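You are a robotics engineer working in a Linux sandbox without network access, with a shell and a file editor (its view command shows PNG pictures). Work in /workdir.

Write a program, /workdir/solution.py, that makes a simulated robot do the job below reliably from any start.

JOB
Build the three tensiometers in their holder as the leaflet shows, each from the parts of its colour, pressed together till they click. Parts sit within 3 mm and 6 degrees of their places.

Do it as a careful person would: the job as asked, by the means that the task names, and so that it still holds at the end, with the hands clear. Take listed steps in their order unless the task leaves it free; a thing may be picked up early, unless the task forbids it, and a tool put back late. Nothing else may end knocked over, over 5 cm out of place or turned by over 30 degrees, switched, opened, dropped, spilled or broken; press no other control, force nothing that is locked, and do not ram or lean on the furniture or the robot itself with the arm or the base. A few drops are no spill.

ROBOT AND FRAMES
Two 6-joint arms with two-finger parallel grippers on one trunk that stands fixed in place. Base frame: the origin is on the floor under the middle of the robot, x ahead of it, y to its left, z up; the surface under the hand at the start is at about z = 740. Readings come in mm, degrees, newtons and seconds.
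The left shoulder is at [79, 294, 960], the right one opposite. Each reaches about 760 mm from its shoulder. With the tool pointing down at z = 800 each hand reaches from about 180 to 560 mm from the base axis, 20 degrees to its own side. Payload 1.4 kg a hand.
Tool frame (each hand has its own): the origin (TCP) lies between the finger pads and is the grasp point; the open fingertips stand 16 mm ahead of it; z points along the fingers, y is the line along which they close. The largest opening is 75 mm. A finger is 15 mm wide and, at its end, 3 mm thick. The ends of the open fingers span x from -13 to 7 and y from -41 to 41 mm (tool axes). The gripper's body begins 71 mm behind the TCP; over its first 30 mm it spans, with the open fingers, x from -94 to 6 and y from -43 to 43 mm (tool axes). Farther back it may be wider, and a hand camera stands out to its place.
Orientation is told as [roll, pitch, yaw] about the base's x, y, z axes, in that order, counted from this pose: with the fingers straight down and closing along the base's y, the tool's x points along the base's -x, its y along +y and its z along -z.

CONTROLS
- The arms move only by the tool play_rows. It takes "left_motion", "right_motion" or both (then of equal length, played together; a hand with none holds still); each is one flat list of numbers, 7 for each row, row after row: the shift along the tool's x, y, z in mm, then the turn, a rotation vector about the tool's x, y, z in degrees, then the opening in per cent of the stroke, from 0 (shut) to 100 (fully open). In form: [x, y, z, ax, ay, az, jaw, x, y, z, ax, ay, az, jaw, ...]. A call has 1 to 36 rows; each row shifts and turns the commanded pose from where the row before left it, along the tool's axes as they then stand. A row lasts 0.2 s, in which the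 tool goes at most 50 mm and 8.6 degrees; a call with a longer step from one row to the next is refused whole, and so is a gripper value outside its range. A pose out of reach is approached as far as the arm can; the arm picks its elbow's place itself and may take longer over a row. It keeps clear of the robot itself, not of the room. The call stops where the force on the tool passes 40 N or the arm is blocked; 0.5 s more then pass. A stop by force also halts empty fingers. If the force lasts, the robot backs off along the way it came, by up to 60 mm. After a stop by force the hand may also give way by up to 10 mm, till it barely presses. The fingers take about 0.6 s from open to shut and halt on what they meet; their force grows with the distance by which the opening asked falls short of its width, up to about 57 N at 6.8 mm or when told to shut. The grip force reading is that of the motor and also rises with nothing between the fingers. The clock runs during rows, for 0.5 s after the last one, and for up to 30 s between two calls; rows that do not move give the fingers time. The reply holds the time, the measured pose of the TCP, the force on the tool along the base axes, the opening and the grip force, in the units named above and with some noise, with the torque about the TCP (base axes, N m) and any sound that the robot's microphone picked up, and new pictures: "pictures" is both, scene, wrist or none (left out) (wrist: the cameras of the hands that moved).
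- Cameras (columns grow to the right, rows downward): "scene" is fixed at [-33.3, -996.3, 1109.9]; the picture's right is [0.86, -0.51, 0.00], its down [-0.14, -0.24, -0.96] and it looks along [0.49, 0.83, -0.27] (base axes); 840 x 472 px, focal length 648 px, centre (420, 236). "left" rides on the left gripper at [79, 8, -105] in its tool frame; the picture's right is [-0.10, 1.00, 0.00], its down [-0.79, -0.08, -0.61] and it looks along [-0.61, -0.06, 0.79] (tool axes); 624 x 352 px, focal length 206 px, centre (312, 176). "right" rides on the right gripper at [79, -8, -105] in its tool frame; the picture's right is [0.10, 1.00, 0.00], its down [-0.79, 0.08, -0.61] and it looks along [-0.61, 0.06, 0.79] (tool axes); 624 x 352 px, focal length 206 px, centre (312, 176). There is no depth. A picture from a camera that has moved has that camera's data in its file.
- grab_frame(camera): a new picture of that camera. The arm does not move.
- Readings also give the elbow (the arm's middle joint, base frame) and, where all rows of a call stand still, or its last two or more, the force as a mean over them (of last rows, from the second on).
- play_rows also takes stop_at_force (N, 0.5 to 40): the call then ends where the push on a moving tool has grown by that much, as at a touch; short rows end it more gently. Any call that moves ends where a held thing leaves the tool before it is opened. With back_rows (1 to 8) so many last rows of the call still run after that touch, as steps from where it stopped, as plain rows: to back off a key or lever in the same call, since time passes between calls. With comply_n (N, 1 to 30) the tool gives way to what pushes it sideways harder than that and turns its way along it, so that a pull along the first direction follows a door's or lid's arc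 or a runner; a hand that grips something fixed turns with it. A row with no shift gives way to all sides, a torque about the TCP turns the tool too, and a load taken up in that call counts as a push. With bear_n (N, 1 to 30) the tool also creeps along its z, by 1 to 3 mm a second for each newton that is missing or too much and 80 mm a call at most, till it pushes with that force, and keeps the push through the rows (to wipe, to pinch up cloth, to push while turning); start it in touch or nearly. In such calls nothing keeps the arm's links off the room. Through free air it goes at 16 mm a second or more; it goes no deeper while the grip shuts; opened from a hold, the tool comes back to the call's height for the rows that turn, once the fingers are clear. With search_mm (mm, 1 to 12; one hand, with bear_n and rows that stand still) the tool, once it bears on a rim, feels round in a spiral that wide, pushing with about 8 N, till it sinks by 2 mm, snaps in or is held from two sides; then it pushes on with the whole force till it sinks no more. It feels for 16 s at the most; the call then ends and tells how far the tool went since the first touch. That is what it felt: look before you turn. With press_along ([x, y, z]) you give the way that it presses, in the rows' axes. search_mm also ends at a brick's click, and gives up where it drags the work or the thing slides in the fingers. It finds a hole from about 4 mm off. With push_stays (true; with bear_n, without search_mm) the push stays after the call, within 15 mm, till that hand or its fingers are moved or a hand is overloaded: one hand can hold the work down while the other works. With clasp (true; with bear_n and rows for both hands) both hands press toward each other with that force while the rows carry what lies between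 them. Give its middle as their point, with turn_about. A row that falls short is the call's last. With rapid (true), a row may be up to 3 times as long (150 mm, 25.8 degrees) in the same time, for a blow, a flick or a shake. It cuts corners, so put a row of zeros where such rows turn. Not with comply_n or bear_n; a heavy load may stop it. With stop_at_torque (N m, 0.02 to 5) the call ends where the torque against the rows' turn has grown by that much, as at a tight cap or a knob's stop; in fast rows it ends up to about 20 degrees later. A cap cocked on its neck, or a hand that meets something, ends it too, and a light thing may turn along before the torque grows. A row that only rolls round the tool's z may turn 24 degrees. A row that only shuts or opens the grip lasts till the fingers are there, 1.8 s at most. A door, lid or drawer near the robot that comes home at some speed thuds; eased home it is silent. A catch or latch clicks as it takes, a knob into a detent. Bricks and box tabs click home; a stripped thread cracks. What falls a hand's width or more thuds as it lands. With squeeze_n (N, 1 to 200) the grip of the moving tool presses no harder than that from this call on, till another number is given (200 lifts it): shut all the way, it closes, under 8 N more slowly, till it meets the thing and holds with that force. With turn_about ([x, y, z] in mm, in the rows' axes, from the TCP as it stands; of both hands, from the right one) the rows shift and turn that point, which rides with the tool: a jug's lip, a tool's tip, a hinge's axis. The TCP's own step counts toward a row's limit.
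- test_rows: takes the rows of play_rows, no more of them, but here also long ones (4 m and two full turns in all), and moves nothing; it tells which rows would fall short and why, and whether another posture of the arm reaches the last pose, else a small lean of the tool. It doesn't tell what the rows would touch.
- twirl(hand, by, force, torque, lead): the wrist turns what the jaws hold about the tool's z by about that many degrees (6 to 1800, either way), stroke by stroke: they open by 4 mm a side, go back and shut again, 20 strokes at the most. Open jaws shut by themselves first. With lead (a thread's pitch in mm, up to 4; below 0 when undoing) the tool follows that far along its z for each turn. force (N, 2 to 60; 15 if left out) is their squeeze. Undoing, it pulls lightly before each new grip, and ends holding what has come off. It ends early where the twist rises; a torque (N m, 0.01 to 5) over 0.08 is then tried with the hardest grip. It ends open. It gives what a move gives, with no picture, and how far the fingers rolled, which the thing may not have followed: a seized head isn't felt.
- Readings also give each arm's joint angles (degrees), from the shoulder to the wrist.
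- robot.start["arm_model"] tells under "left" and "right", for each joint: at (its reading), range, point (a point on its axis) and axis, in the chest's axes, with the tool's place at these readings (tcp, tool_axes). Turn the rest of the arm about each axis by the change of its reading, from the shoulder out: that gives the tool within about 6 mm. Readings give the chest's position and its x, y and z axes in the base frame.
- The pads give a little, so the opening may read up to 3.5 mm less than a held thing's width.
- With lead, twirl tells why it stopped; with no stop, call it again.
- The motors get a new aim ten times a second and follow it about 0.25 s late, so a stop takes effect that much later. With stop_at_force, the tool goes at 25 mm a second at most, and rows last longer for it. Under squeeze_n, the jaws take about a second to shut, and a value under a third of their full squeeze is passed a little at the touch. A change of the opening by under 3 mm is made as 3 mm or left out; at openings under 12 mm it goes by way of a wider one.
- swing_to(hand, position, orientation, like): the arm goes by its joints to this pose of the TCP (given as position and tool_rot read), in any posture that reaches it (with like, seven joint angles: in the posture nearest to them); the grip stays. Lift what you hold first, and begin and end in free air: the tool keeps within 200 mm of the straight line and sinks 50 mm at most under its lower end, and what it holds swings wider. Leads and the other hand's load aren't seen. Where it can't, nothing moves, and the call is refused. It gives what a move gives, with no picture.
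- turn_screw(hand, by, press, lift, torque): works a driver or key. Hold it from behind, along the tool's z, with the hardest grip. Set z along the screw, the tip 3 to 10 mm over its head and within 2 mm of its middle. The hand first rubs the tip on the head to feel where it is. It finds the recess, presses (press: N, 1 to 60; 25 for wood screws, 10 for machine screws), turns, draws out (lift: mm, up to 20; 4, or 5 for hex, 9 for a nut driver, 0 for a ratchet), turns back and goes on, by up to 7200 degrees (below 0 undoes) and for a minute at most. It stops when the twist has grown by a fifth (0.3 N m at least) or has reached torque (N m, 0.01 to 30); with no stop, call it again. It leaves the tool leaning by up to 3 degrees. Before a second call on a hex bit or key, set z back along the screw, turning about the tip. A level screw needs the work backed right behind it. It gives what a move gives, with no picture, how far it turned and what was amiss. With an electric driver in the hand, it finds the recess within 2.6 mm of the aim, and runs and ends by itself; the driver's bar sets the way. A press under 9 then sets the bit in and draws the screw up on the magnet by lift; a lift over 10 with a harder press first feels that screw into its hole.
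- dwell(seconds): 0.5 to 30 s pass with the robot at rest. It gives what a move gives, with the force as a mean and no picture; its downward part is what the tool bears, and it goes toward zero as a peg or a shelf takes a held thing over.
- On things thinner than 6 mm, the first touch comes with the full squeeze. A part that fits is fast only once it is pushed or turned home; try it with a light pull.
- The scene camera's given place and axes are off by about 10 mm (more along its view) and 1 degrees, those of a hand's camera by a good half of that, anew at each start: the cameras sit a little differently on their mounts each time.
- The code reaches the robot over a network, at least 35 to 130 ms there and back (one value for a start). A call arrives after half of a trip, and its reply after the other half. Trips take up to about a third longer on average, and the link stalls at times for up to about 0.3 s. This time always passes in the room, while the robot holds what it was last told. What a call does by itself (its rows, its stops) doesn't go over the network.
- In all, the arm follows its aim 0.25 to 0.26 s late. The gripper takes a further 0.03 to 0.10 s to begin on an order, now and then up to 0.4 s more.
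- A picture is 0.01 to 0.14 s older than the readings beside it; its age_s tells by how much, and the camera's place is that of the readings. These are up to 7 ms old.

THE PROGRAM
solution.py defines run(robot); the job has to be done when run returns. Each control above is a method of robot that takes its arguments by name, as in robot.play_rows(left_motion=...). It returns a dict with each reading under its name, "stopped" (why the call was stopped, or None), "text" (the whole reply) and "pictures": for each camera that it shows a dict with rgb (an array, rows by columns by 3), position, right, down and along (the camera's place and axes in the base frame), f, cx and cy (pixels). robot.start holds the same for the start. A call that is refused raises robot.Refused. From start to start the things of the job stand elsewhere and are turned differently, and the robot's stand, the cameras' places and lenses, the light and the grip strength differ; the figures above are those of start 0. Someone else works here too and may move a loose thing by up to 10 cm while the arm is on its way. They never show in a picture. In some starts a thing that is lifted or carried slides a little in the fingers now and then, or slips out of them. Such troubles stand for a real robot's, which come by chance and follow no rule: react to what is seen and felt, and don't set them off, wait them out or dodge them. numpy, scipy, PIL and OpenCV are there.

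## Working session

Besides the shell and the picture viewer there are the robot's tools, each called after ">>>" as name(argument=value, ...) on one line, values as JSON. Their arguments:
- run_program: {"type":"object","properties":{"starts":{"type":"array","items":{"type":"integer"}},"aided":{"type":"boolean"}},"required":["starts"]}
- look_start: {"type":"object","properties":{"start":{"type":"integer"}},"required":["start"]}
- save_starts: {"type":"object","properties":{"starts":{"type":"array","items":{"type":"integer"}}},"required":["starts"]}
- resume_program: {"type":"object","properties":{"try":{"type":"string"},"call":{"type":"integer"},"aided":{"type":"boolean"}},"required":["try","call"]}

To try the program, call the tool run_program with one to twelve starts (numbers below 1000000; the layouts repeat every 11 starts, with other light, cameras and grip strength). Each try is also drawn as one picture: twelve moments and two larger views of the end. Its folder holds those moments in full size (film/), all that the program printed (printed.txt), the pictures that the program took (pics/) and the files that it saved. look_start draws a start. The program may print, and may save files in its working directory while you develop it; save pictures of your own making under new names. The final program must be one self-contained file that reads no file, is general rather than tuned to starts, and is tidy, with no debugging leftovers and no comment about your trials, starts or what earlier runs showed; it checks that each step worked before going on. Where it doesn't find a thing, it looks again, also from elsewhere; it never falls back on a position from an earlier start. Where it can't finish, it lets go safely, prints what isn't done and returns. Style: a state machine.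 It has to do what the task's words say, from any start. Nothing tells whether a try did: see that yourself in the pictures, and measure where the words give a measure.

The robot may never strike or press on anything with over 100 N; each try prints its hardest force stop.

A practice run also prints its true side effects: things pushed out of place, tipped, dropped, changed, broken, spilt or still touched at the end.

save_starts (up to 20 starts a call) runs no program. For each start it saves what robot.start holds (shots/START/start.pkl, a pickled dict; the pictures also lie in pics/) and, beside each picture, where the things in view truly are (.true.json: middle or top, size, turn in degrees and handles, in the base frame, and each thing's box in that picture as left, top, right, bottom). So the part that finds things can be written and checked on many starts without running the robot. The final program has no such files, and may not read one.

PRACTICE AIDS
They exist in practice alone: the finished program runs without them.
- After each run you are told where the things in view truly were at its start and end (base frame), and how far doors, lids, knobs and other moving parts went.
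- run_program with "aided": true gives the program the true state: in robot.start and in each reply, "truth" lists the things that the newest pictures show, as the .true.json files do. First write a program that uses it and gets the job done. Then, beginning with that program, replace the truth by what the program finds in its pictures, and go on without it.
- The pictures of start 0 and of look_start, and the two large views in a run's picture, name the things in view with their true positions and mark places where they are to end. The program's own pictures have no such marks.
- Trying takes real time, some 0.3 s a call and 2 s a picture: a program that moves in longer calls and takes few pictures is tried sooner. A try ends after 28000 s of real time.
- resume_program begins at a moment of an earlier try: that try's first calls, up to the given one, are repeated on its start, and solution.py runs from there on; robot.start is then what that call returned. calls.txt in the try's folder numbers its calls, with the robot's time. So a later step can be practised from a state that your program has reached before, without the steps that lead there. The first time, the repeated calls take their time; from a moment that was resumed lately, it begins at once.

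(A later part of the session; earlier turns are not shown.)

```bash
cd /workdir && cat src/h_job.py
```

```text
from g_plan import *  #DEV


# ---------------------------------------------------------------- the job

SURVEY_INWARD = [(0, 9, 96, 75, 0, 0), (42, 4, 105, 71, 0, -21), (33, 3, 109, 69, 0, 96), (36, 27, 75, 66, -16, 6),
                 (36, 24, 87, 41, -3, -60), (21, 24, 87, 49, 16, 60), (8, 28, 78, 46, 0, 0)]
SURVEY_OUTWARD = {"left": [(5, 20, 86, 60, -10, 59), (9, 23, 84, 55, 10, -59)],
                  "right": [(-9, 20, 86, 60, -10, 59), (-7, 23, 84, 55, 10, -59), (-34, 22, 83, 63, 0, -9),
                            (-33, 3, 109, 69, 0, -96), (-21, 11, 96, 73, 0, 22)]}
SOFT_SQUEEZE, ENTRY_FORCE, PRESS_STEP, PRESS_MOST = 8.0, 6.0, 4.0, 56.0
MOST_PLANS, MOST_ENTRIES, MOST_SEARCHES = 14, 4, 2


class Setback(Exception):
    """A step did not go as planned."""


class Job:
    """The state machine. Each state is a method that does one step, checks it and gives the next state."""

    def __init__(self, robot):
        self.robot, self.drive = robot, Drive(robot)
        self.world = World(self.drive)
        self.planner = Planner(self.world)
        self.todo = list(itertools.product(STEPS, COLOURS))
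        self.not_done, self.views = [], []
        self.arm = self.move = self.hold = self.pusher = None
        self.to_stack = False
        self.plans = self.entries = self.searches = self.setbacks = 0

    def run(self):
        state = self.survey
        while state:
            self.trace(state)  #DEV
            try:
                state = state()
            except (Setback, self.robot.Refused) as trouble:
                print("setback:", trouble)
                self.setbacks += 1
                state = self.recover if self.setbacks < 60 else None
        for kind, colour in self.not_done + self.todo:
            print(f"not done: the {COLOURS[colour]} tensiometer's {kind}")

    # ------------------------------------------------------------ motions

    def checked(self, arm, reply):
        if reply is None:
            raise Setback(f"the {arm.hand} arm can't reach that far")
        if reply["stopped"]:
            raise Setback(reply["stopped"])
        return reply

    def travel(self, arm, goal):
        """Takes an arm to some joint angles by a free path."""
        corners = Space(self.world, arm, other_parked=False).route(goal)
        if corners is None:
            raise Setback(f"no free path for the {arm.hand} arm")
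        self.checked(arm, self.drive.travel(arm, corners))

    def use(self, arm):
        """Makes one arm the working one; the other goes out of the way."""
        other = self.drive.other(arm)
        if np.abs(other.q - other.park).max() > 3:
            self.arm = other
            self.travel(other, other.park)
        self.arm = arm

    def reach(self, goal, step=12.0, tolerance=1.0):
        """Takes the tool straight to a pose and trims what the soft joints leave over."""
        for _ in range(3):
            self.checked(self.arm, self.drive.slide(self.arm, goal, step))
            short = norm(self.arm.tool[:3, 3] - goal[:3, 3])
            if short < tolerance:
                return
            if short > 5:
                break
        if short > max(2.5, tolerance):
            raise Setback(f"the {self.arm.hand} hand is held up {short:.0f} mm short")

    def shift(self, way, step=16.0):
        self.checked(self.arm, self.drive.slide(self.arm, shifted(self.arm.tool, way), step))

    def bringing(self, T):
        """The tool's pose, nearest to its present one, that puts the held part's lower end and axis at T."""
        held = self.arm.held()
        end = held.point(0)
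        return nudged(self.arm.tool, np.r_[T[:3, 3] - end, turn_onto(held.axis, T[:3, 2])], end)

    def look(self, target=None, unsure=()):
        view = self.world.look(self.arm, target, unsure)
        self.views = [view]
        return view

    def look_at(self, point, used, target=None, unsure=()):
        """Looks at a point from a new direction; gives the view, or None if there is no such place to look from."""
        arm, q = self.planner.vantage(point, used)
        if arm is None:
            return None
        self.use(arm)
        self.travel(arm, q)
        view = self.world.look(arm, target, unsure)
        used.append(view.eye)
        return view

    def tour(self, arm, offset=0.0):
        """Moves an arm through its overview poses; yields at each."""
        self.use(arm)
        for q in SURVEY_INWARD + SURVEY_OUTWARD[arm.hand]:
            q = (np.array(q) + offset * np.array([5, -5, -2, 2, 0, 12])) * [-arm.side, 1, 1, 1, -arm.side, -arm.side]
            corners = Space(self.world, arm, other_parked=False).route(q)
            if corners and Space(self.world, arm).gaps(q, FULL_OPEN, None, 20).min() > 15:
                self.checked(arm, self.drive.travel(arm, corners))
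                yield

    # ------------------------------------------------------------ states: finding and choosing

    def survey(self):
        """Calibrates the arms and maps the bench."""
        views = []
        for offset in (0, 1):
            views += [self.world.snap(arm) for arm in self.drive.arms for _ in self.tour(arm, offset)]
            if self.world.calibrate(views):
                self.world.map(views)
                return self.choose
        print("the holder was not found")
        return self.finish

    def search(self):
        """Looks for the missing parts: where they were last, then all over the bench."""
        world, used = self.world, [view.eye for view in self.views]
        self.searches += 1
        world.discover(self.views)
        for part in [part for part in world.missing if part.T[2, 3] > TABLE - 50]:
            for _ in range(3):
                view = part in world.missing and self.look_at(np.r_[part.centre[:2], TABLE + 15], used)
                if view:
                    self.views.append(view)
                    world.discover(self.views)
        for arm in sorted(self.drive.arms, key=lambda arm: arm is not self.arm):
            for _ in self.tour(arm, self.searches % 3 - 1) if world.missing else ():
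                self.views.append(world.look(arm))
                world.discover(self.views)
                if not world.missing:
                    break
        if not world.missing:
            self.searches = 0
        self.views = []
        return self.choose

    def choose(self):
        """Plans the next transfer: of the part whose turn it is, or of one that has to make way or come forward."""
        if not self.todo:
            return self.inspect
        if self.world.missing and self.searches < MOST_SEARCHES:
            return self.search
        kind, colour = self.todo[0]
        parts = [part for part in self.world.parts if part.kind == kind and part.colour in (colour, BLACK)]
        self.plans, self.entries, self.to_stack = self.plans + 1, 0, False
        if not parts or self.plans > MOST_PLANS:
            return self.abandon
        self.move = self.planner.rescue(self.todo)
        if not self.move:
            self.move, self.to_stack = self.planner.fetch(parts, colour)
        return self.approach if self.move else self.abandon

    def abandon(self):
        """Leaves one tensiometer unfinished and goes on with the others."""
        colour = self.todo[0][1]
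        self.not_done += [step for step in self.todo if step[1] == colour]
        self.todo, self.plans = [step for step in self.todo if step[1] != colour], 0
        return self.choose

    # ------------------------------------------------------------ states: picking up

    def sight(self, part):
        """Looks at the part that is about to be taken; tells whether it is still in its place."""
        self.look(part)
        if part in self.world.parts and self.world.agreement(part) < 0.35:
            self.world.lose(part)
        return part in self.world.parts

    def approach(self):
        """Brings the open fingers round the part, by eye."""
        part, arm, self.hold = self.move.part, self.move.grip.arm, self.move.pick
        on_part = inverse(part.T) @ self.hold.tool
        self.use(arm)
        arm.jaw = self.hold.opening
        self.travel(arm, arm.solve(shifted(self.hold.tool, self.hold.way_out)))
        if not self.sight(part):
            return self.choose
        way_in = shifted(part.T @ on_part, np.linspace(1, 0, 7)[:, None] * self.hold.way_out)
        if np.isinf(Space(self.world, arm).toll(way_in[None], self.hold.opening, slack=0.6)[0]):
            return self.choose
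        self.reach(way_in[4], 20.0, 1.6)
        if not self.sight(part):
            self.shift(0.7 * self.hold.way_out)
            return self.choose
        self.reach(part.T @ on_part, 7.0)
        return self.grasp

    def grasp(self):
        """Shuts the fingers, checks the width, lifts the part and measures how it sits."""
        arm, part, grip = self.arm, self.move.part, self.move.grip
        off = inverse(arm.tool) @ part.T @ inverse(grip.T)
        self.world.remove(part)
        arm.taken = nudged(grip.T, np.r_[off[:3, 3], rotvec(off[:3, :3])] * [1, 0, 1, 0, 1, 0], np.zeros(3))
        arm.load = part.at(arm.taken)
        self.drive.grip(arm, 0, SOFT_SQUEEZE if part.kind == "collar" else 200.0)
        if not -5.5 < arm.opening - grip.width < 3:
            self.let_go()
            raise Setback(f"the fingers did not meet the {part} as expected")
        self.shift(LIFT * UP, 9.0)
        self.look()
        return self.carry

    def let_go(self):
        """Opens the fingers on a part whose place is then unknown."""
        self.world.missing.insert(0, self.arm.held())
        self.arm.load, self.views = None, []
        self.drive.grip(self.arm, max(self.hold.opening, self.arm.opening + 6))

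    # ------------------------------------------------------------ states: putting down

    def carry(self):
        """Takes the held part over its goal, by a hold that suits the way it sits in the fingers."""
        arm = self.arm
        grips = [Grip(arm, arm.load.T, arm.opening + 1.5, 0.0)]
        goal = self.move.goal.with_grips(grips)
        if not goal.hold(0):
            self.to_stack = False
            goal = self.planner.nearest_rest(arm.held(), grips)
        if not goal:
            return self.drop
        self.move, self.hold = self.move._replace(goal=goal), goal.hold(0)
        self.travel(arm, arm.solve(shifted(self.hold.tool, goal.rise * UP)))
        return self.line_up if self.to_stack else self.set_down

    def set_down(self):
        """Puts the held part on the bench and looks where it has come to rest."""
        arm, rest = self.arm, self.move.goal.part
        self.look()
        self.reach(self.bringing(shifted(rest.T, 8 * UP)), 14.0, 2.0)
        self.checked(arm, self.drive.slide(arm, self.bringing(rest.T), 3.0))
        part = self.release()
        self.world.add(part, settle(part, self.world.things))
        self.sight(part)
        return self.choose

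    def release(self):
        """Opens the fingers and backs off; gives the part as it was left."""
        part, self.arm.load = self.arm.held(), None
        self.drive.grip(self.arm, self.hold.opening)
        self.drive.slide(self.arm, shifted(self.arm.tool, self.hold.way_out), 11.0)
        return part

    def drop(self):
        """Lowers a part that fits no planned place straight onto whatever is below, and lets go."""
        arm = self.arm
        depths = np.arange(0.0, arm.held().lowest() - TABLE, 2.0)
        q = arm.solve(shifted(arm.tool, -depths[:, None] * UP))
        free = np.cumprod((joint_room(q) > 0) & (Space(self.world, arm).gaps(np.nan_to_num(q), arm.opening, arm.load, 2).min(1) > 0))
        self.drive.play(arm, q[:free.sum():3], still=1)
        self.let_go()
        self.shift(STAND_OFF * UP)
        return self.choose

    # ------------------------------------------------------------ states: assembling

    def line_up(self):
        """Centres the held part just over its seat, by eye; later attempts aim a little to each side."""
        kind, colour = self.todo[0]
        aim = heading(120 * self.entries) * 1.5 * (self.entries > 1) + (self.world.entry(kind, colour) + 5) * UP
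        for _ in range(2):
            self.look(self.world.stacks.get(colour))
            seat = self.world.place_of(kind, colour)
            for _ in range(3):
                off = carry(inverse(seat), self.arm.held().point(0)) - aim
                if norm(off[:2]) < 0.6 and abs(off[2]) < 2:
                    break
                self.checked(self.arm, self.drive.slide(self.arm, self.bringing(seat @ pose(aim)), 8.0))
        return self.enter

    def enter(self):
        """Feels the part down into or over its seat, with no more force than that takes."""
        kind, colour = self.todo[0]
        entry, end = self.world.entry(kind, colour), self.planner.short_of_seat(kind, colour)
        pusher = self.pusher = Pusher(self.drive, self.arm, self.bringing(self.world.place_of(kind, colour)))
        force = 0.0
        self.checked(self.arm, pusher.go(entry - 4, force))
        while pusher.height > end + 2.5 and force <= ENTRY_FORCE:
            before, step = pusher.height, 25.0 if kind == "collar" and pusher.height < entry - SPIGOT - 6 else 5.0
            self.checked(self.arm, pusher.go(max(end, before - step), force))
            if pusher.height > before - 1.5:
                force += 2.0
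        if pusher.height < entry - {"cup": 12.0, "collar": SPIGOT + 8}.get(kind, 6.5):
            return self.press if kind in PUSH_FITS else self.leave
        pusher.go(pusher.height, 0.0)
        pusher.go(entry + 6, 0.0)
        self.entries += 1
        return self.line_up if self.entries < MOST_ENTRIES else self.put_back

    def press(self):
        """Sets the stack upright and presses the part straight down, harder step by step, till it clicks."""
        pusher = self.pusher
        pusher.seated = self.bringing(self.world.place_of(*self.todo[0], upright=True))
        while pusher.force < PRESS_MOST and not pusher.clicked:
            if pusher.go(0.0, pusher.force + PRESS_STEP)["stopped"]:
                break
        return self.leave

    def put_back(self):
        """Sets a part that won't go in down on the bench, to be taken afresh."""
        self.to_stack = False
        self.shift(HOVER * UP)
        rest = self.planner.nearest_rest(self.arm.held(), self.move.goal.grips)
        self.move = self.move._replace(goal=rest or self.move.goal)
        return self.carry if rest else self.drop

    def leave(self):
        """Lets go of the seated part and checks by eye that it is home."""
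        (kind, colour), world = self.todo[0], self.world
        self.pusher.ease()
        part = self.release()
        part.T = world.place_of(kind, colour)
        used = []
        view = self.look(world.stacks.get(colour), [part])
        for _ in range(3):
            seat = world.place_of(kind, colour)
            seen = part.at(seat)
            agreeing, expected, _ = fit_body(seen, [view], spread([1.5, 1.5, 5], 1.5), (9, 6, 4, 3, 2, 2), world.things)
            off = carry(inverse(seat), seen.point(0))
            print(f"   check {agreeing}/{expected}", off.round(1), round(seen.tilt, 1))  #DEV
            if agreeing > 0.4 * expected + 3 and (abs(off[2]) < 2 or len(used) > 0):
                break
            used.append(view.eye)
            view = self.look_at(part.centre, used, world.stacks.get(colour), [part]) or view
        else:
            seen = None
        if (seen and off[2] < 2) or (not seen and self.pusher.clicked):
            world.build(kind, colour)
            self.todo.pop(0)
            self.plans = 0
        elif seen:
            world.add(seen, spread(1.0, 1.0))
        else:
            world.missing.insert(0, part)
        return self.choose

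    # ------------------------------------------------------------ states: trouble and the end

    def recover(self):
        """After a setback: goes on with a part that is still held, else clears the hand and plans afresh."""
        arm = self.arm
        self.drive.play(arm, still=4)
        if arm.load and arm.opening < self.move.grip.width - 6:
            self.let_go()
        space = Space(self.world, arm, other_parked=False)
        back = -arm.tool[:3, 2]
        ways = 50 * unit([UP, UP + back, back, self.hold.way_out if self.hold else UP])
        q = arm.solve(shifted(arm.tool, ways[:, None] * np.linspace(0.2, 1, 5)[:, None]))
        room = [space.gaps(path, arm.opening, arm.load, 15).min(1).sum() if joint_room(path).min() > 0 else -np.inf for path in q]
        if np.isfinite(max(room)):
            self.drive.play(arm, q[np.argmax(room)], still=1)
        if self.world.holder is None:
            return self.survey
        self.look()
        if not arm.load:
            return self.choose
        self.entries += 1
        return self.carry if self.entries < MOST_ENTRIES else self.put_back if self.entries < 2 * MOST_ENTRIES else self.drop

    def inspect(self):
        """Measures how each stack stands."""
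        for colour, stack in self.world.stacks.items():
            used = []
            for _ in range(2):
                self.look_at(stack.point(stack.length - 50), used, stack)
            print(COLOURS[colour], carry(inverse(self.world.holder.seat(colour)), stack.point(stack.length)).round(1))  #DEV
        return self.finish

    def finish(self):
        """Takes both hands clear."""
        for arm in self.drive.arms:
            self.use(arm)


def run(robot):
    Job(robot).run()
```

```bash
cd /workdir && cat src/f_world.py; sed -n 160,205p src/b_bodies.py
```

```text
from e_finding import *  #DEV


# ---------------------------------------------------------------- what is known of the bench

BENCH = np.array([-270.0, 430.0, -650.0, 650.0])
PLATFORM = Box(np.eye(4), (-300, -420, 760), (135, 420, 855))


class World:
    """The fixtures, the loose parts and the stacks in the holder, kept up to date by each look."""

    def __init__(self, drive):
        self.drive = drive
        self.estimator = Estimator(arm.model for arm in drive.arms)
        self.holder = self.bench = None
        self.fixtures, self.parts, self.stacks = [], [], {}
        self.missing = [Part(kind, BLACK if kind == "collar" else colour) for kind in STEPS for colour in COLOURS]
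        self.edge_counts = {}

    @property
    def things(self):
        return self.fixtures + self.parts + list(self.stacks.values())

    def room(self):
        """The bench, the walls at its back and left end, and the robot's stand."""
        if self.bench is None:
            return [Box(np.eye(4), (0, -2000, 0), (2000, 2000, TABLE + 170)), PLATFORM]
        x0, x1, y0, y1 = self.bench
        return [Box(np.eye(4), (x0 - 10, y0 - 10, 0), (x1, y1, TABLE)), PLATFORM,
                Box(np.eye(4), (-500, y1, 0), (x1, y1 + 500, 2000)), Box(np.eye(4), (x1, y0, 0), (x1 + 500, y1, 2000))]

    def snap(self, arm):
        other = self.drive.other(arm)
        view = View(self.drive.picture(arm), arm.model, arm.opening, other.bulk(other.q), arm.light)
        arm.light = view.light
        return view

    def calibrate(self, views):
        """Works out the arms' errors from pictures of the fingers and of the holder; tells whether it was seen."""
        for model in (arm.model for arm in self.drive.arms):
            own = [view for view in views if view.rig is model]
            P = np.diag(model.SPREAD ** 2)
            model.values[model.MOUNT], P[model.MOUNT, model.MOUNT] = fit_mount(model, own[:3])
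            self.estimator.put(model, P)
            for view in own:
                view.place()
                view.mask()
        sightings = list(filter(None, map(sight_holder, views)))
        if len({s.view.rig for s in sightings}) < 2:
            return False
        x, y, _ = np.median([s.body.T[:3, 3] for s in sightings], 0)
        self.holder = Holder(pose([x, y, TABLE], about(2, np.median([bearing(s.body.T[:3, 0]) for s in sightings]))))
        self.add(self.holder, spread([40.0, 40.0, 0.05], [0.02, 0.02, 8.0]))
        for sighting in sightings:
            sighting.body = self.holder
        self.estimator.update([s.view for s in sightings], (40, 20, 10, 5, 3), commit=False,
                              matches=[[s] for s in sightings])
        self.estimator.update(views, (6, 4, 3, 2), commit=False)
        self.bench = BENCH + np.repeat(self.holder.centre[:2], 2)
        return True

    def map(self, views):
        """Finds the leaflet, the racks and the parts, and fits everything to the pictures together."""
        self.repaint(views)
        leaflet = find_leaflet(views, self.bench, self.things)
        if leaflet:
            self.fixtures.append(leaflet)
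        self.repaint(views)
        for rack in find_racks(views, self.bench, self.things):
            self.add(rack, LEVEL)
        self.estimator.update(views, (4, 3, 2), self.things, commit=False)
        self.discover(views)
        self.estimator.update(views, (3, 2, 2), self.things)
        self.discover(views)

    def repaint(self, views):
        for view in views:
            view.paint(self.things, afresh=True)

    def add(self, thing, covariance):
        (self.parts if isinstance(thing, Part) else self.fixtures).append(thing)
        self.estimator.put(thing, covariance)

    def remove(self, part):
        self.estimator.drop(part)
        self.parts = [other for other in self.parts if other is not part]

    def lose(self, part):
        """Gives up a part's place; the search for it begins where it was."""
        self.remove(part)
        self.missing.insert(0, part)

    def discover(self, views):
        self.repaint(views)
        for part in find_parts(views, self.bench, self.missing, self.things) if views else ():
            self.missing.remove(next(p for p in self.missing if (p.kind, p.colour) == (part.kind, part.colour)))
            self.add(part, settle(part, self.things))

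    def look(self, arm, target=None, unsure=()):
        """Takes a picture and adjusts the estimates to it; parts that have gone from their places are given up."""
        view = self.snap(arm)
        if arm.load:
            self.measure_load(arm, view)
        held = [arm.held()] if arm.load else list(unsure)
        for part in [p for p in self.parts if self.paint_share(p, view, held) < 0.2]:
            self.lose(part)
        self.estimator.loosen(arm.model, np.diag((0.03 * arm.model.SPREAD) ** 2))
        if target in self.parts:
            self.estimator.loosen(target, spread([0.7, 0.7, 0.15], [0.3, 0.3, 1.5]))
        elif target in self.stacks.values():
            self.estimator.loosen(target, self.wobble(target))
        self.edge_counts = self.estimator.update([view], (5, 3, 2, 2), self.things + held)
        arm.play = view.play
        if arm.load:
            view.hide(arm.held().outline(), 3)
        self.trace(view, arm, target)  #DEV
        return view

    def paint_share(self, part, view, held):
        """The share of a part's visible paint that has its colour in the picture; 1 where too little shows."""
        drawn = view.render(part)
        if not drawn:
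            return 1.0
        (x0, y0, _, _), depth, surface = drawn
        uv = np.argwhere(surface == part.colour)[:, ::-1] + [x0, y0]
        blocked = cast_all(view.in_front(part, self.things + held), view.eye, view.rays(uv))[0]
        x, y = uv[view.shows(uv) & (blocked > depth[surface == part.colour])].T
        return view.maps[part.colour][y, x].mean() if len(x) > max(120, 0.4 * len(uv)) else 1.0

    def agreement(self, thing):
        """The share of a thing's edges that the last look found where they should be."""
        agreeing, expected = self.edge_counts.get(thing, (0, 0))
        return agreeing / (expected + 5)

    def measure_load(self, arm, view):
        """Fits the held part to the picture, as it was taken up or else as it has slid since."""
        tool, fits = view.T @ inverse(arm.model.mount()), []
        for shift, turn, reaches, bonus in ((0.6, 1.5, (3, 2, 2), 0.1), (5.0, 8.0, (12, 9, 6, 4, 3, 2, 2), 0.0)):
            part = arm.load.at(tool @ arm.taken)
            covariance = spread([shift, 0.4, shift], [0.7, turn, 0.7], tool[:3, :3])
            agreeing, expected, _ = fit_body(part, [view], covariance, reaches, list(self.stacks.values()))
            fits.append((agreeing / (expected + 5) + bonus, bonus, inverse(tool) @ part.T))
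        arm.load_agreement, as_taken, arm.load.T = max(fits, key=lambda fit: fit[0])
        if not as_taken:
            arm.taken = arm.load.T

    @staticmethod
    def wobble(stack):
        """How a stack may have rocked in its hole."""
        J = np.eye(6)
        J[:3, 3:] = np.radians(np.cross(np.eye(3), stack.middle)).T
        return J @ spread([0.4, 0.4, 0.1], [0.8, 0.8, 0.01]) @ J.T

    def place_of(self, kind, colour, upright=False):
        """Where a part belongs: on its stack as that stands, or as it should stand."""
        base = self.stacks[colour].T if colour in self.stacks and not upright else self.holder.seat(colour)
        return base @ pose(seat_height(kind, colour) * UP)

    def entry(self, kind, colour):
        """How far above its place a part first meets the holder or the stack."""
        return Holder.TOP - Holder.FLOOR if kind == "cup" else self.stacks[colour].length - seat_height(kind, colour)

    def finished(self, steps):
        """The stacks as they will stand after these further steps."""
        sections = {colour: stack.sections for colour, stack in self.stacks.items()}
        for kind, colour in steps:
            sections[colour] = joined(sections.get(colour, []), kind, colour)
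        return [Part("cup", colour, self.holder.seat(colour), rows) for colour, rows in sections.items()]

    def build(self, kind, colour):
        """Records one more part on a stack."""
        old = self.stacks.get(colour)
        self.estimator.drop(old)
        stack = Part("cup", colour, self.holder.seat(colour), joined(old.sections if old else [], kind, colour))
        self.stacks[colour] = stack
        self.estimator.put(stack, self.wobble(stack))

    def at(self, T):
        return Part(self.kind, self.colour, T, self.sections)

    def resting(self, place, tilt, yaw):
        """The same part with its middle over a place and its lowest point at that height."""
        part = self.at(pose([0, 0, 0], about(2, yaw) @ about(1, tilt)))
        return self.at(shifted(part.T, place - np.r_[part.centre[:2], part.lowest()]))

    @property
    def tilt(self):
        return angle(self.axis, UP)

    def outline(self):
        return carry(self.T, self.middle + CORNERS * [self.radius, self.radius, self.length / 2])

    def point(self, height):
        return self.T[:3, 3] + height * self.axis

    def lowest(self):
        """Height of the part's lowest point."""
        ends = self.T[2, 3] + self.sections[:, :2] * self.axis[2]
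        return float((ends.min(1) - self.sections[:, 2] * norm(self.axis[:2])).min())

    def solids(self):
        return [Cylinder(self.T, low, high, radius) for low, high, radius, _ in self.sections]

    def skin(self):
        """Points that cover the part's surface, in its own frame."""
        return np.vstack([circle_samples(z * UP, radius, 8.0, OTHER)[0] for low, high, radius, _ in self.sections
                          for z in np.linspace(low, high, 2 + int((high - low) / 16))])

    def cast(self, eye, rays):
        o, d = (eye - self.T[:3, 3]) @ self.T[:3, :3], rays @ self.T[:3, :3]
        a = d[:, 0] ** 2 + d[:, 1] ** 2 + 1e-12
        closest = -(d[:, :2] @ o[:2]) / a
        miss = o[0] ** 2 + o[1] ** 2 - closest * closest * a
        inside = self.sections[:, 2] ** 2 - miss[:, None]
        half = np.sqrt(np.maximum(inside, 0) / a[:, None])
        dz = np.where(np.abs(d[:, 2:]) < 1e-9, 1e-9, d[:, 2:])
        low, high = (self.sections[:, 0] - o[2]) / dz, (self.sections[:, 1] - o[2]) / dz
        enter, leave = np.minimum(low, high), np.maximum(low, high)
        near = np.maximum(enter, closest[:, None] - half)
        hit = (inside > 0) & (near < np.minimum(leave, closest[:, None] + half)) & (near > 0)
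        near = np.where(hit, near, np.inf)
        k = near.argmin(1)
```

```bash
cd /workdir && cat src/g_plan.py
```

```text
from f_world import *  #DEV


# ---------------------------------------------------------------- planning

Grip = namedtuple("Grip", "arm T width cost")
Hold = namedtuple("Hold", "cost tool opening way_out")
Transfer = namedtuple("Transfer", "cost part grip pick goal")

LIFT, HOVER, STAND_OFF, PRESS_PLANNED = 45.0, 24.0, 65.0, 28.0
JOINT_LEVERS = np.array([8.0, 8.0, 6.0, 4.0, 3.0, 1.5])


def grips_for(part, arms):
    """The ways of holding a part, each as the part's pose in the tool's frame."""
    heights = {"cup": {52: 0, 57: 0.2, 22: 0.5}, "collar": {5.6: 0}, "tube": {8: 0, 39: 0.3}, "gauge": {25.5: 0, 20.5: 1},
               "shaft": {8: 1, **{h: 0.2 * k for k, h in enumerate(np.arange(part.length - 26, 35, -24))}}}[part.kind]
    pads = {(0, 0, 3): 0, (0, 0, 7.5): 0.3, (0, 0, 10.5): 0.7, (0, 0, 12.5): 2}
    if part.kind == "collar":
        pads = {(3.5, 0, 13.3): 0}
    elif part.kind != "gauge":
        heights[part.length - 1.5] = 3
    grips = []
    for arm, pad in itertools.product(arms, pads):
        for height, lean in itertools.product(heights, np.arange(-180, 180, 7.5)):
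            radius = next(radius for _, high, radius, _ in part.sections if height < high)
            T = pose(pad, about(1, 180 + lean)) @ pose(-height * UP)
            grips.append(Grip(arm, T, 2 * radius, pads[pad] + heights[height] + 0.4 * ramp(abs(lean), 35, 10)))
        if part.length < FULL_OPEN - 4 and part.kind != "collar":
            grips += [Grip(arm, pose(np.add(pad, (x, 0, 0)), about(0, side)) @ pose(-part.middle), part.length,
                           2 + pads[pad] + abs(x) / 3) for side in (90, -90) for x in (0, -3.5, 3.5)]
    return grips


class Space:
    """What one arm has to keep clear of."""

    NEAR, TOUCH, MARGIN = 7.0, 0.3, 18.0

    def __init__(self, world, arm, without=(), extra=(), other_parked=True):
        self.arm, other = arm, world.drive.other(arm)
        other_arm = [Cylinder(pose(c), -r, r, r) for c, r in zip(*other.bulk(other.park if other_parked else other.q))]
        own_base = [Cylinder(pose(arm.model.root), -110, 35, 55)]
        things = [thing for thing in (*world.things, *extra) if thing not in without]
        self.groups = [[box] for box in world.room()] + [other_arm, own_base] + [thing.solids() for thing in things]
        self.bounds = [(np.min([s.T[:3, 3] - s.extent for s in solids], 0), np.max([s.T[:3, 3] + s.extent for s in solids], 0))
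                       for solids in self.groups]

    def gaps(self, q, opening, load, far):
        """The distance from the arm to each obstacle, up to far, for each row of joint angles."""
        centres, radii = self.arm.spheres(q, opening, load)
        owners, radii = np.repeat(np.arange(len(centres)), len(radii)), np.tile(radii, len(centres))
        gaps, centres = np.full((len(self.groups), len(centres)), float(far)), centres.reshape(-1, 3)
        bottoms = centres[:, 2] - radii - far
        for gap, solids, (low, high) in zip(gaps, self.groups, self.bounds):
            near = np.flatnonzero(bottoms < high[2])
            for k in (1, 0):
                near = near[np.abs(centres[near, k] - (low[k] + high[k]) / 2) - radii[near] < (high[k] - low[k]) / 2 + far]
            if len(near):
                distances = np.min([solid.distance(centres[near]) for solid in solids], 0)
                np.minimum.at(gap, owners[near], distances - radii[near])
        return gaps.T

    def toll(self, tools, opening, wanted=NEAR, slack=0.0):
        """What it costs to pass along each row of tool poses; infinite where that can't be done."""
        q = self.arm.solve(tools)
        cost, ok = np.full(len(q), np.inf), joint_room(q).min(1) > 1
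        if ok.any():
            gaps = self.gaps(q[ok].reshape(-1, 6), opening, None, wanted).reshape(ok.sum(), q.shape[1], -1).min(1)
            tight = (1 - gaps / wanted) ** 2
            cost[ok] = np.where(gaps.min(1) > self.TOUCH - slack, 0.4 * tight[:, 0] + 3 * tight[:, 1:].sum(1), np.inf)
        return cost

    def route(self, goal):
        """Corners of a free path in joint space to the goal, from a lazily checked roadmap; None if there is none."""
        arm, ends = self.arm, np.array([self.arm.q, goal])
        opening = arm.opening if arm.load else max(arm.opening, arm.jaw)
        slack = 0.8 * self.gaps(ends, opening, arm.load, self.MARGIN) - 0.5

        def free(q):
            away = norm((q[:, None] - ends) * JOINT_LEVERS)[..., None]
            needed = np.minimum((slack + 0.12 * away).min(1), 0.8 * self.MARGIN)
            return (self.gaps(q, opening, arm.load, self.MARGIN) >= needed).all(1)

        def passable(a, b):
            return free(np.linspace(a, b, 3 + int(norm((b - a) * JOINT_LEVERS) / 10))).all()

        if passable(*ends):
            return [goal]
        random = np.random.default_rng(0)
        raised = arm.solve(shifted(arm.model.tool(ends)[:, None], grid([0, -60], [0], [30, 70, 130]))).reshape(-1, 6)
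        blend = ends[0] + random.random((160, 1)) * (ends[1] - ends[0])
        folded = blend + random.random((160, 1)) * (np.c_[blend[:, 0], np.tile([-15, 95, 60, 0, 0], (160, 1))] - blend)
        nodes = np.vstack([raised, folded + random.normal(size=(160, 6)) * [8, 8, 8, 12, 8, 10]])
        nodes = nodes[joint_room(nodes) > 2]
        nodes = np.vstack([ends, nodes[free(nodes)]])
        lengths, checked = norm((nodes[:, None] - nodes) * JOINT_LEVERS) + 20, set()
        for _ in range(1500):
            total, previous = dijkstra(lengths, indices=1, return_predecessors=True)
            if np.isinf(total[0]):
                break
            path = [0]
            while path[-1] != 1:
                path.append(previous[path[-1]])
            for a, b in zip(path, path[1:]):
                if (a, b) not in checked and not passable(nodes[a], nodes[b]):
                    lengths[a, b] = lengths[b, a] = np.inf
                    break
                checked.add((a, b))
            else:
                return list(nodes[path[1:]])
        return None


def posture_cost(q):
    return np.where(joint_room(q) > 2, 4 * ramp(joint_room(q), 14, 2) ** 2 + (q[..., 4] / 65) ** 2 + (q[..., 5] / 120) ** 2,
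                    np.inf)


class Site:
    """A part at one place, with the ways in which a hand can get at it there."""

    SPINS = pose(np.zeros(3), about(2, np.arange(0.0, 360.0, 10.0)))

    def __init__(self, world, part, grips, without, extra=(), rise=LIFT, seat=False):
        self.world, self.part, self.grips = world, part, grips
        self.without, self.extra, self.rise, self.seat = without, extra, rise, seat
        self.tools = along(part.T[:3, 3], part.axis) @ self.SPINS @ inverse(np.array([g.T for g in grips]))[:, None]
        self.rough = np.full(self.tools.shape[:2], np.inf)
        usable = (np.abs(self.tools[..., 2, 1]) < 0.55) & (self.tools[..., 2, 2] < 0.45)
        for arm in {grip.arm for grip in grips}:
            own = usable & np.array([grip.arm is arm for grip in grips])[:, None]
            T, hand = self.tools[own], arm.hand_spheres(30.0)
            q = arm.solve(T) if own.any() else np.zeros((0, 6))
            cost = posture_cost(q) + 4 * np.abs(T[:, 2, 1])
            cost[(T[:, 2, :3] @ hand[:, :3].T - hand[:, 3]).min(1) + T[:, 2, 3] < TABLE] = np.inf
            if seat:
                cost += 12 * (T[:, 2, 0] > -0.1)
            if seat and part.kind in PUSH_FITS:
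                lead = arm.pressing(q, PRESS_PLANNED)
                cost = np.where(joint_room(lead) > 0, cost + np.abs(lead - q)[:, 3:].sum(1) / 12, np.inf)
            self.rough[own] = cost
        self.least, self.holds, self.spaces = self.rough.min(1), {}, {}

    def with_grips(self, grips):
        """The same site for a part as it sits in the hand; on the bench it may be let go of a little higher."""
        for higher in (0, 2, 5, 9)[:1 if self.seat else 4]:
            site = Site(self.world, self.part.at(shifted(self.part.T, higher * UP)), grips, self.without, self.extra,
                        self.rise, self.seat)
            if site.hold(0):
                break
        return site

    def hold(self, k):
        """The best way to be at the part with one of the grips, or None."""
        if k not in self.holds:
            self.holds[k] = min(self.options(k), key=lambda hold: hold.cost, default=None)
        return self.holds[k]

    def options(self, k):
        arm, _, width, _ = self.grips[k]
        if arm not in self.spaces:
            self.spaces[arm] = [Space(self.world, arm, self.without, [*self.extra, *own]) for own in ([], [self.part])]
        around, with_part = self.spaces[arm]
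        spins = np.flatnonzero(np.isfinite(self.rough[k]))
        best = np.inf
        for margin, aside in ((14, 0), (7, 0), (7, 1.7), (7, -1.7)):
            tools, opening = self.tools[k, spins] @ pose([0, aside, 0]), min(width + margin, FULL_OPEN)
            costs = self.rough[k, spins] + with_part.toll(tools[:, None], opening)
            for cost, tool, rough in sorted(zip(costs, tools, self.rough[k, spins]), key=lambda row: row[0]):
                if cost >= best:
                    break
                rising = around.toll(shifted(tool, np.linspace(0, self.rise, 6)[1:, None] * UP)[None], width)[0]
                if np.isfinite(rising):
                    back = -tool[:3, 2]
                    ways = STAND_OFF * unit([back, back + UP, UP, back * [1, 1, 0] + 0.2 * UP])
                    paths = shifted(tool, ways[:, None] * np.array([0, 0.12, 0.26, 0.42, 0.6, 0.8, 1])[:, None])
                    tolls = with_part.toll(paths, opening) + 0.5 * with_part.toll(paths[:, -1:], opening, Space.MARGIN)
                    total = rough + tolls.min() + 0.5 * rising
                    if total < best:
                        best = total
                        yield Hold(total, tool, opening, ways[tolls.argmin()])
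            if best < self.least[k] + 1:
                break

    def cheapest(self):
        """What the easiest hold on the part costs."""
        bounds, best = self.least + [grip.cost for grip in self.grips], np.inf
        for k in np.argsort(bounds):
            if bounds[k] >= best - 1:
                return best
            if self.hold(k):
                best = min(best, self.hold(k).cost + self.grips[k].cost)
        return best


def least_cost(source, goal):
    return source.least + goal.least + [grip.cost for grip in source.grips]


def transfer(source, goal, limit=np.inf):
    """The cheapest way to take a part from one site to another in one grip, or None."""
    bounds, best = least_cost(source, goal), None
    for k in np.argsort(bounds):
        if bounds[k] >= limit - 0.3:
            break
        if source.hold(k) and goal.hold(k):
            cost = source.hold(k).cost + goal.hold(k).cost + source.grips[k].cost
            if cost < limit:
                limit, best = cost, Transfer(cost, source.part, source.grips[k], source.hold(k), goal)
    return best


class Planner:
    """Chooses how to take each part to its place, and where to look from."""

    GOOD_ENOUGH = 13.0

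    def __init__(self, world):
        self.world, self.arms, self.judged = world, world.drive.arms, []

    def short_of_seat(self, kind, colour):
        """A collar is let go of where the hand's body nears the top of the shaft; it slides the rest of the way."""
        return max(1.0, self.world.entry(kind, colour) - 80) if kind == "collar" else 0.0

    def seat(self, part, colour, grips):
        """The site of a part's place on its stack."""
        T, entry = self.world.place_of(part.kind, colour, upright=True), self.world.entry(part.kind, colour)
        short = self.short_of_seat(part.kind, colour)
        return Site(self.world, part.at(shifted(T, short * UP)), grips, [part], rise=entry - short + HOVER, seat=True)

    def free_spots(self, part):
        """A few places on the bare bench with room all round, in easy reach."""
        x0, _, y0, y1 = self.world.bench
        spots = grid(np.arange(x0 + 65, 600, 15), np.arange(y0 + 100, y1 - 150, 15), [TABLE + 0.8])
        room = np.min([solid.distance(spots + 8 * UP) for thing in self.world.things if thing is not part
                       for solid in thing.solids()], 0) - part.length / 2
        awkward = np.min([np.abs(norm((spots - arm.model.root)[:, :2]) - 370) for arm in self.arms], 0)
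        room[(np.abs(spots - self.world.holder.centre)[:, 1] < 270) & (spots[:, 0] > self.world.holder.centre[0] - 100)] = 0
        worth = np.where(room > 18, np.minimum(room, 65) - 0.25 * awkward - 0.03 * norm(spots - part.centre), -np.inf)
        chosen = []
        while len(chosen) < 4 and np.isfinite(worth.max()):
            chosen.append(spots[worth.argmax()])
            worth[norm(spots - chosen[-1]) < 130] = -np.inf
        return chosen

    def rests(self, part, grips):
        """Sites on the bench at which a part can be set down."""
        return [Site(self.world, part.resting(spot, tilt, yaw), grips, [part])
                for spot in self.free_spots(part) for tilt in RESTING_TILTS[part.kind] if tilt < 180
                for yaw in (np.arange(0, 360, 30) if tilt else [0])]

    def fetch(self, parts, colour):
        """The next transfer toward seating one of these parts, and whether it ends on the stack."""
        grips = grips_for(parts[0], self.arms)
        sources = [Site(self.world, part, grips, [part]) for part in parts]
        seat = self.seat(parts[0], colour, grips)
        direct = min(filter(None, (transfer(source, seat) for source in sources)), key=lambda t: t.cost, default=None)
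        if direct and direct.cost < self.GOOD_ENOUGH:
            return direct, True
        for source in sources:
            detour = self.regrasp(source, seat, direct.cost - 3 if direct else np.inf)
            if detour:
                return detour, False
        return (direct, True) if direct else (self.clear_round(parts[0]), False)

    def rescue(self, steps):
        """A transfer that brings a part forward which the stacks, as they will be at its turn, would shut in."""
        world = self.world
        for part in [p for p in world.parts if norm(p.centre - world.holder.centre) < 330 and p not in self.judged]:
            turns = [k for k, (kind, colour) in enumerate(steps) if kind == part.kind and part.colour in (colour, BLACK)]
            grips, later = grips_for(part, self.arms), world.finished(steps[:max(turns, default=0)])
            now, then = (Site(world, part, grips, world.parts, extra).cheapest() for extra in ((), later))
            if then > now + 2.5:
                move = self.set_aside(Site(world, part, grips, [part]), self.rests(part, grips)) or self.clear_round(part)
                if move:
                    return move
            self.judged.append(part)
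        return None

    def nearest_rest(self, part, grips):
        """The easiest place on the bench for a part that is in the hand."""
        rests = [rest for rest in (site.with_grips(grips) for site in self.rests(part, grips)) if rest.hold(0)]
        return min(rests, key=lambda rest: rest.hold(0).cost + norm(rest.part.centre - part.centre) / 200, default=None)

    def regrasp(self, source, seat, limit):
        """A transfer to a place on the bench from which the part can be seated, or at least is nearer to upright."""
        part, best = source.part, None
        if np.isinf(source.cheapest()):
            return None
        rests = self.rests(part, source.grips)
        bounds = [max(least_cost(source, rest).min(), least_cost(rest, seat).min()) for rest in rests]
        for bound, rest in sorted(zip(bounds, rests), key=lambda row: row[0])[:25]:
            onward = bound < limit - 1 and transfer(rest, seat, limit)
            first = onward and transfer(source, rest, limit)
            if first:
                best, limit = first, max(first.cost, onward.cost)
        if np.isinf(limit):
            return self.set_aside(source, [rest for rest in rests if rest.part.tilt < part.tilt + 5])
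        return best

    @staticmethod
    def set_aside(source, rests):
        best = None
        for rest in sorted(rests, key=lambda rest: least_cost(source, rest).min())[:12]:
            best = transfer(source, rest, best.cost if best else np.inf) or best
        return best

    def clear_round(self, part):
        """A transfer that takes a loose neighbour out of the way."""
        for other in sorted(self.world.parts, key=lambda other: norm(other.centre - part.centre))[1:]:
            if norm(other.centre - part.centre) < 110:
                source = Site(self.world, other, grips_for(other, self.arms), [other])
                rests = [rest for rest in self.rests(other, source.grips) if norm(rest.part.centre - part.centre) > 130]
                move = self.set_aside(source, rests)
                if move:
                    return move
        return None

    def vantage(self, point, used, arms=None):
        """An arm and joint angles from which its camera sees a point, from a direction unlike the used ones."""
        best = (-np.inf, None, None)
        for arm in arms or self.arms:
            yaws, tilts, reach = grid(np.arange(-75, 76, 25), np.arange(-20, 81, 20), [110, 170]).T
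            tools = tool_pose(np.tile(point, (len(yaws), 1)), yaws + bearing(point - arm.model.root), tilts)
            tools = tools @ pose(-np.c_[np.full(len(reach), 50), 0 * reach, reach])
            costs = posture_cost(arm.solve(tools)) + 3 * Space(self.world, arm).toll(tools[:, None], FULL_OPEN, 35.0)
            for tool, cost in zip(tools[costs < 5], costs[costs < 5]):
                eye = (tool @ arm.model.mount())[:3, 3]
                hidden = cast_all(self.world.fixtures, eye, (point - eye)[None])[0][0] < 0.9
                worth = min([angle(eye - point, other - point) for other in used] + [45]) / 10 - cost - 5 * hidden
                worth -= norm((arm.solve(tool) - arm.q) * JOINT_LEVERS) / 600
                if worth > best[0]:
                    best = (worth, arm, arm.solve(tool))
        return best[1:]
```

```bash
cd /workdir && cat dev/dbg.py; grep -n -i collar runs/018_start3/printed.txt | head -40; wc -l runs/018_start3/printed.txt
```

```text
"""development hooks: logs, annotated pictures, checkpoints"""
import pickle,time,os,sys,types,traceback,numpy as np,cv2
np.set_printoptions(precision=1,suppress=True,linewidth=200)
def wrap(G):
    M=types.ModuleType('sol'); M.__dict__.update(G); sys.modules['sol']=M
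    for k,v in G.items():
        if isinstance(v,type) and v.__module__==G.get('__name__') or k in('Grip','Hold','Transfer'): v.__module__='sol'
    Job,World,Drive,Sighting,carry,norm=(G[k] for k in 'Job World Drive Sighting carry norm'.split())
    S=dict(calls=0,look=0,t0=time.time(),truth=None,clock=0)
    class R:
        def __init__(s,r): s.r=r; s.start=r.start; s.Refused=r.Refused
        def play_rows(s,**k):
            r=s.r.play_rows(**k); S['calls']+=1; S['clock']=r['clock']
            if r.get('truth'): S['truth']=r['truth']
            if r.get('heard') and 'snap' not in str(r['heard']): print('   HEARD',r['heard'])
            return r
    def lean(T):
        a=T[:3,2]; return 'end' if abs(a[1])>.9 else '%d'%round(np.degrees(np.arctan2(-a[0],-a[2])))
    def jtrace(job,state):
        n=state.__name__; x=''
        if n=='approach':
            m=job.move; h=-(m.grip.T[:3,3]-[0,0,7])@m.grip.T[:3,2]
            x='%s at %s t%.0f %s lean %s h%.0f cost %.1f open %.0f -> %s'%(m.part,m.part.centre.round(),m.part.tilt,m.grip.arm.hand,lean(m.grip.T),h,m.cost,m.pick.opening,'STACK' if job.to_stack else '%s t%.0f'%(m.goal.part.centre.round(),m.goal.part.tilt))
        if n=='search': x=[str(p) for p in job.world.missing]
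        if n=='carry': x='w %.1f'%job.arm.opening
        print('[%d %.0fs r%.0f] %s'%(S['calls'],S['clock'],time.time()-S['t0'],n),x,flush=True)
        if n in('choose','inspect'):
            r,v=job.robot,job.views; job.robot=job.drive.robot=None; job.views=[]; m=job.move; job.move=None
            pickle.dump((job,n,S['calls'],S['look']),open('ck_%04d.pkl'%S['calls'],'wb')); job.robot=job.drive.robot=r; job.views=v; job.move=m
    def wtrace(w,view,arm,target):
        S['look']+=1; k=2
        im=cv2.resize(view.rgb.astype(np.uint8),None,fx=k,fy=k,interpolation=cv2.INTER_CUBIC)
        bodies=w.things+([arm.held()] if arm.load else [])
        hid=view.hidden.copy(); view.mask()
        for b in bodies:
            s=Sighting.of(view,b,bodies,2)
            if s is None: continue
            for u,e in zip(view.project(carry(b.T,s.points))[0],s.errors()):
                x,y=np.rint((u+.5)*k-.5).astype(int); im[y:y+2,x:x+2]=(255,0,255) if abs(e)<1 else (255,255,0)
        view.hidden=hid
        cv2.imwrite('L%03d.jpg'%S['look'],im[::-1,::-1,::-1],[1,88])
        x='   look %d'%S['look']
        if target is not None: x+=' target %s'%(w.edge_counts.get(target),)+' c %s'%target.centre+' t%.1f'%target.tilt
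        if arm.load:
            d=G['difference'](arm.load.T,arm.taken); x+=' load %.2f d %s lean %s'%(arm.load_agreement,d[[0,1,2,4]],lean(arm.load.T))
        print(x,flush=True)
    slide=Drive.slide
    def slide2(d,arm,goal,*a,**k):
        e0=G['difference'](goal,arm.tool); r=slide(d,arm,goal,*a,**k)
        if os.path.exists('/tmp/verbose'): print('      slide',e0,'left',G['difference'](goal,arm.tool),'F',arm.force)
        if S['calls']>int(open('/tmp/stop').read()): raise SystemError('stop')
        return r
    Drive.slide=slide2
    Job.trace=jtrace; World.trace=wtrace
    def run(robot):
        job=Job(R(robot)); first=None
        if robot.start['clock']>1:
            old,n,S['calls'],S['look']=pickle.load(open(open('/tmp/resume').read().strip(),'rb'))
            for k,v in old.__dict__.items():
                if k!='robot': job.__dict__[k]=v
            job.drive.robot=job.robot; job.drive.note(robot.start)
            job.survey=getattr(job,n)
        try: job.run()
        except Exception: traceback.print_exc(file=sys.stdout)
        print('END real %.0f calls %d'%(time.time()-S['t0'],S['calls']))
    return run
148:[201 301s r253] approach drip collar at [319. 113. 746.] t0 right lean 38 h13 cost 0.4 open 56 -> STACK
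210:[274 392s r347] approach drip collar at [360. -72. 746.] t0 left lean 45 h13 cost 0.4 open 56 -> STACK
214:setback: the fingers did not meet the drip collar as expected
218:[286 416s r362] search ['drip collar']
221:[289 424s r368] approach drip collar at [375. -86. 746.] t0 left lean 45 h13 cost 0.4 open 56 -> STACK
229:[301 446s r382] search ['drip collar']
231:[301 446s r383] approach drip collar at [376. -88. 746.] t0 right lean 38 h13 cost 0.4 open 56 -> STACK
295:[374 540s r481] approach drip collar at [337. -59. 745.] t0 left lean 45 h13 cost 0.4 open 56 -> STACK
303:[386 562s r497] search ['drip collar']
305:[386 562s r498] approach drip collar at [336. -60. 746.] t0 right lean 38 h13 cost 0.4 open 56 -> STACK
372:[462 658s r606] approach drip collar at [336. -61. 745.] t0 left lean 45 h13 cost 0.4 open 56 -> STACK
391:[487 697s r644] search ['drip collar']
416:[535 854s r790] search ['drip collar']
442:[586 1019s r934] approach drip collar at [ 407. -273.  745.] t0 left lean 45 h13 cost 0.5 open 56 -> STACK
578:not done: the blue tensiometer's collar
581 runs/018_start3/printed.txt
```

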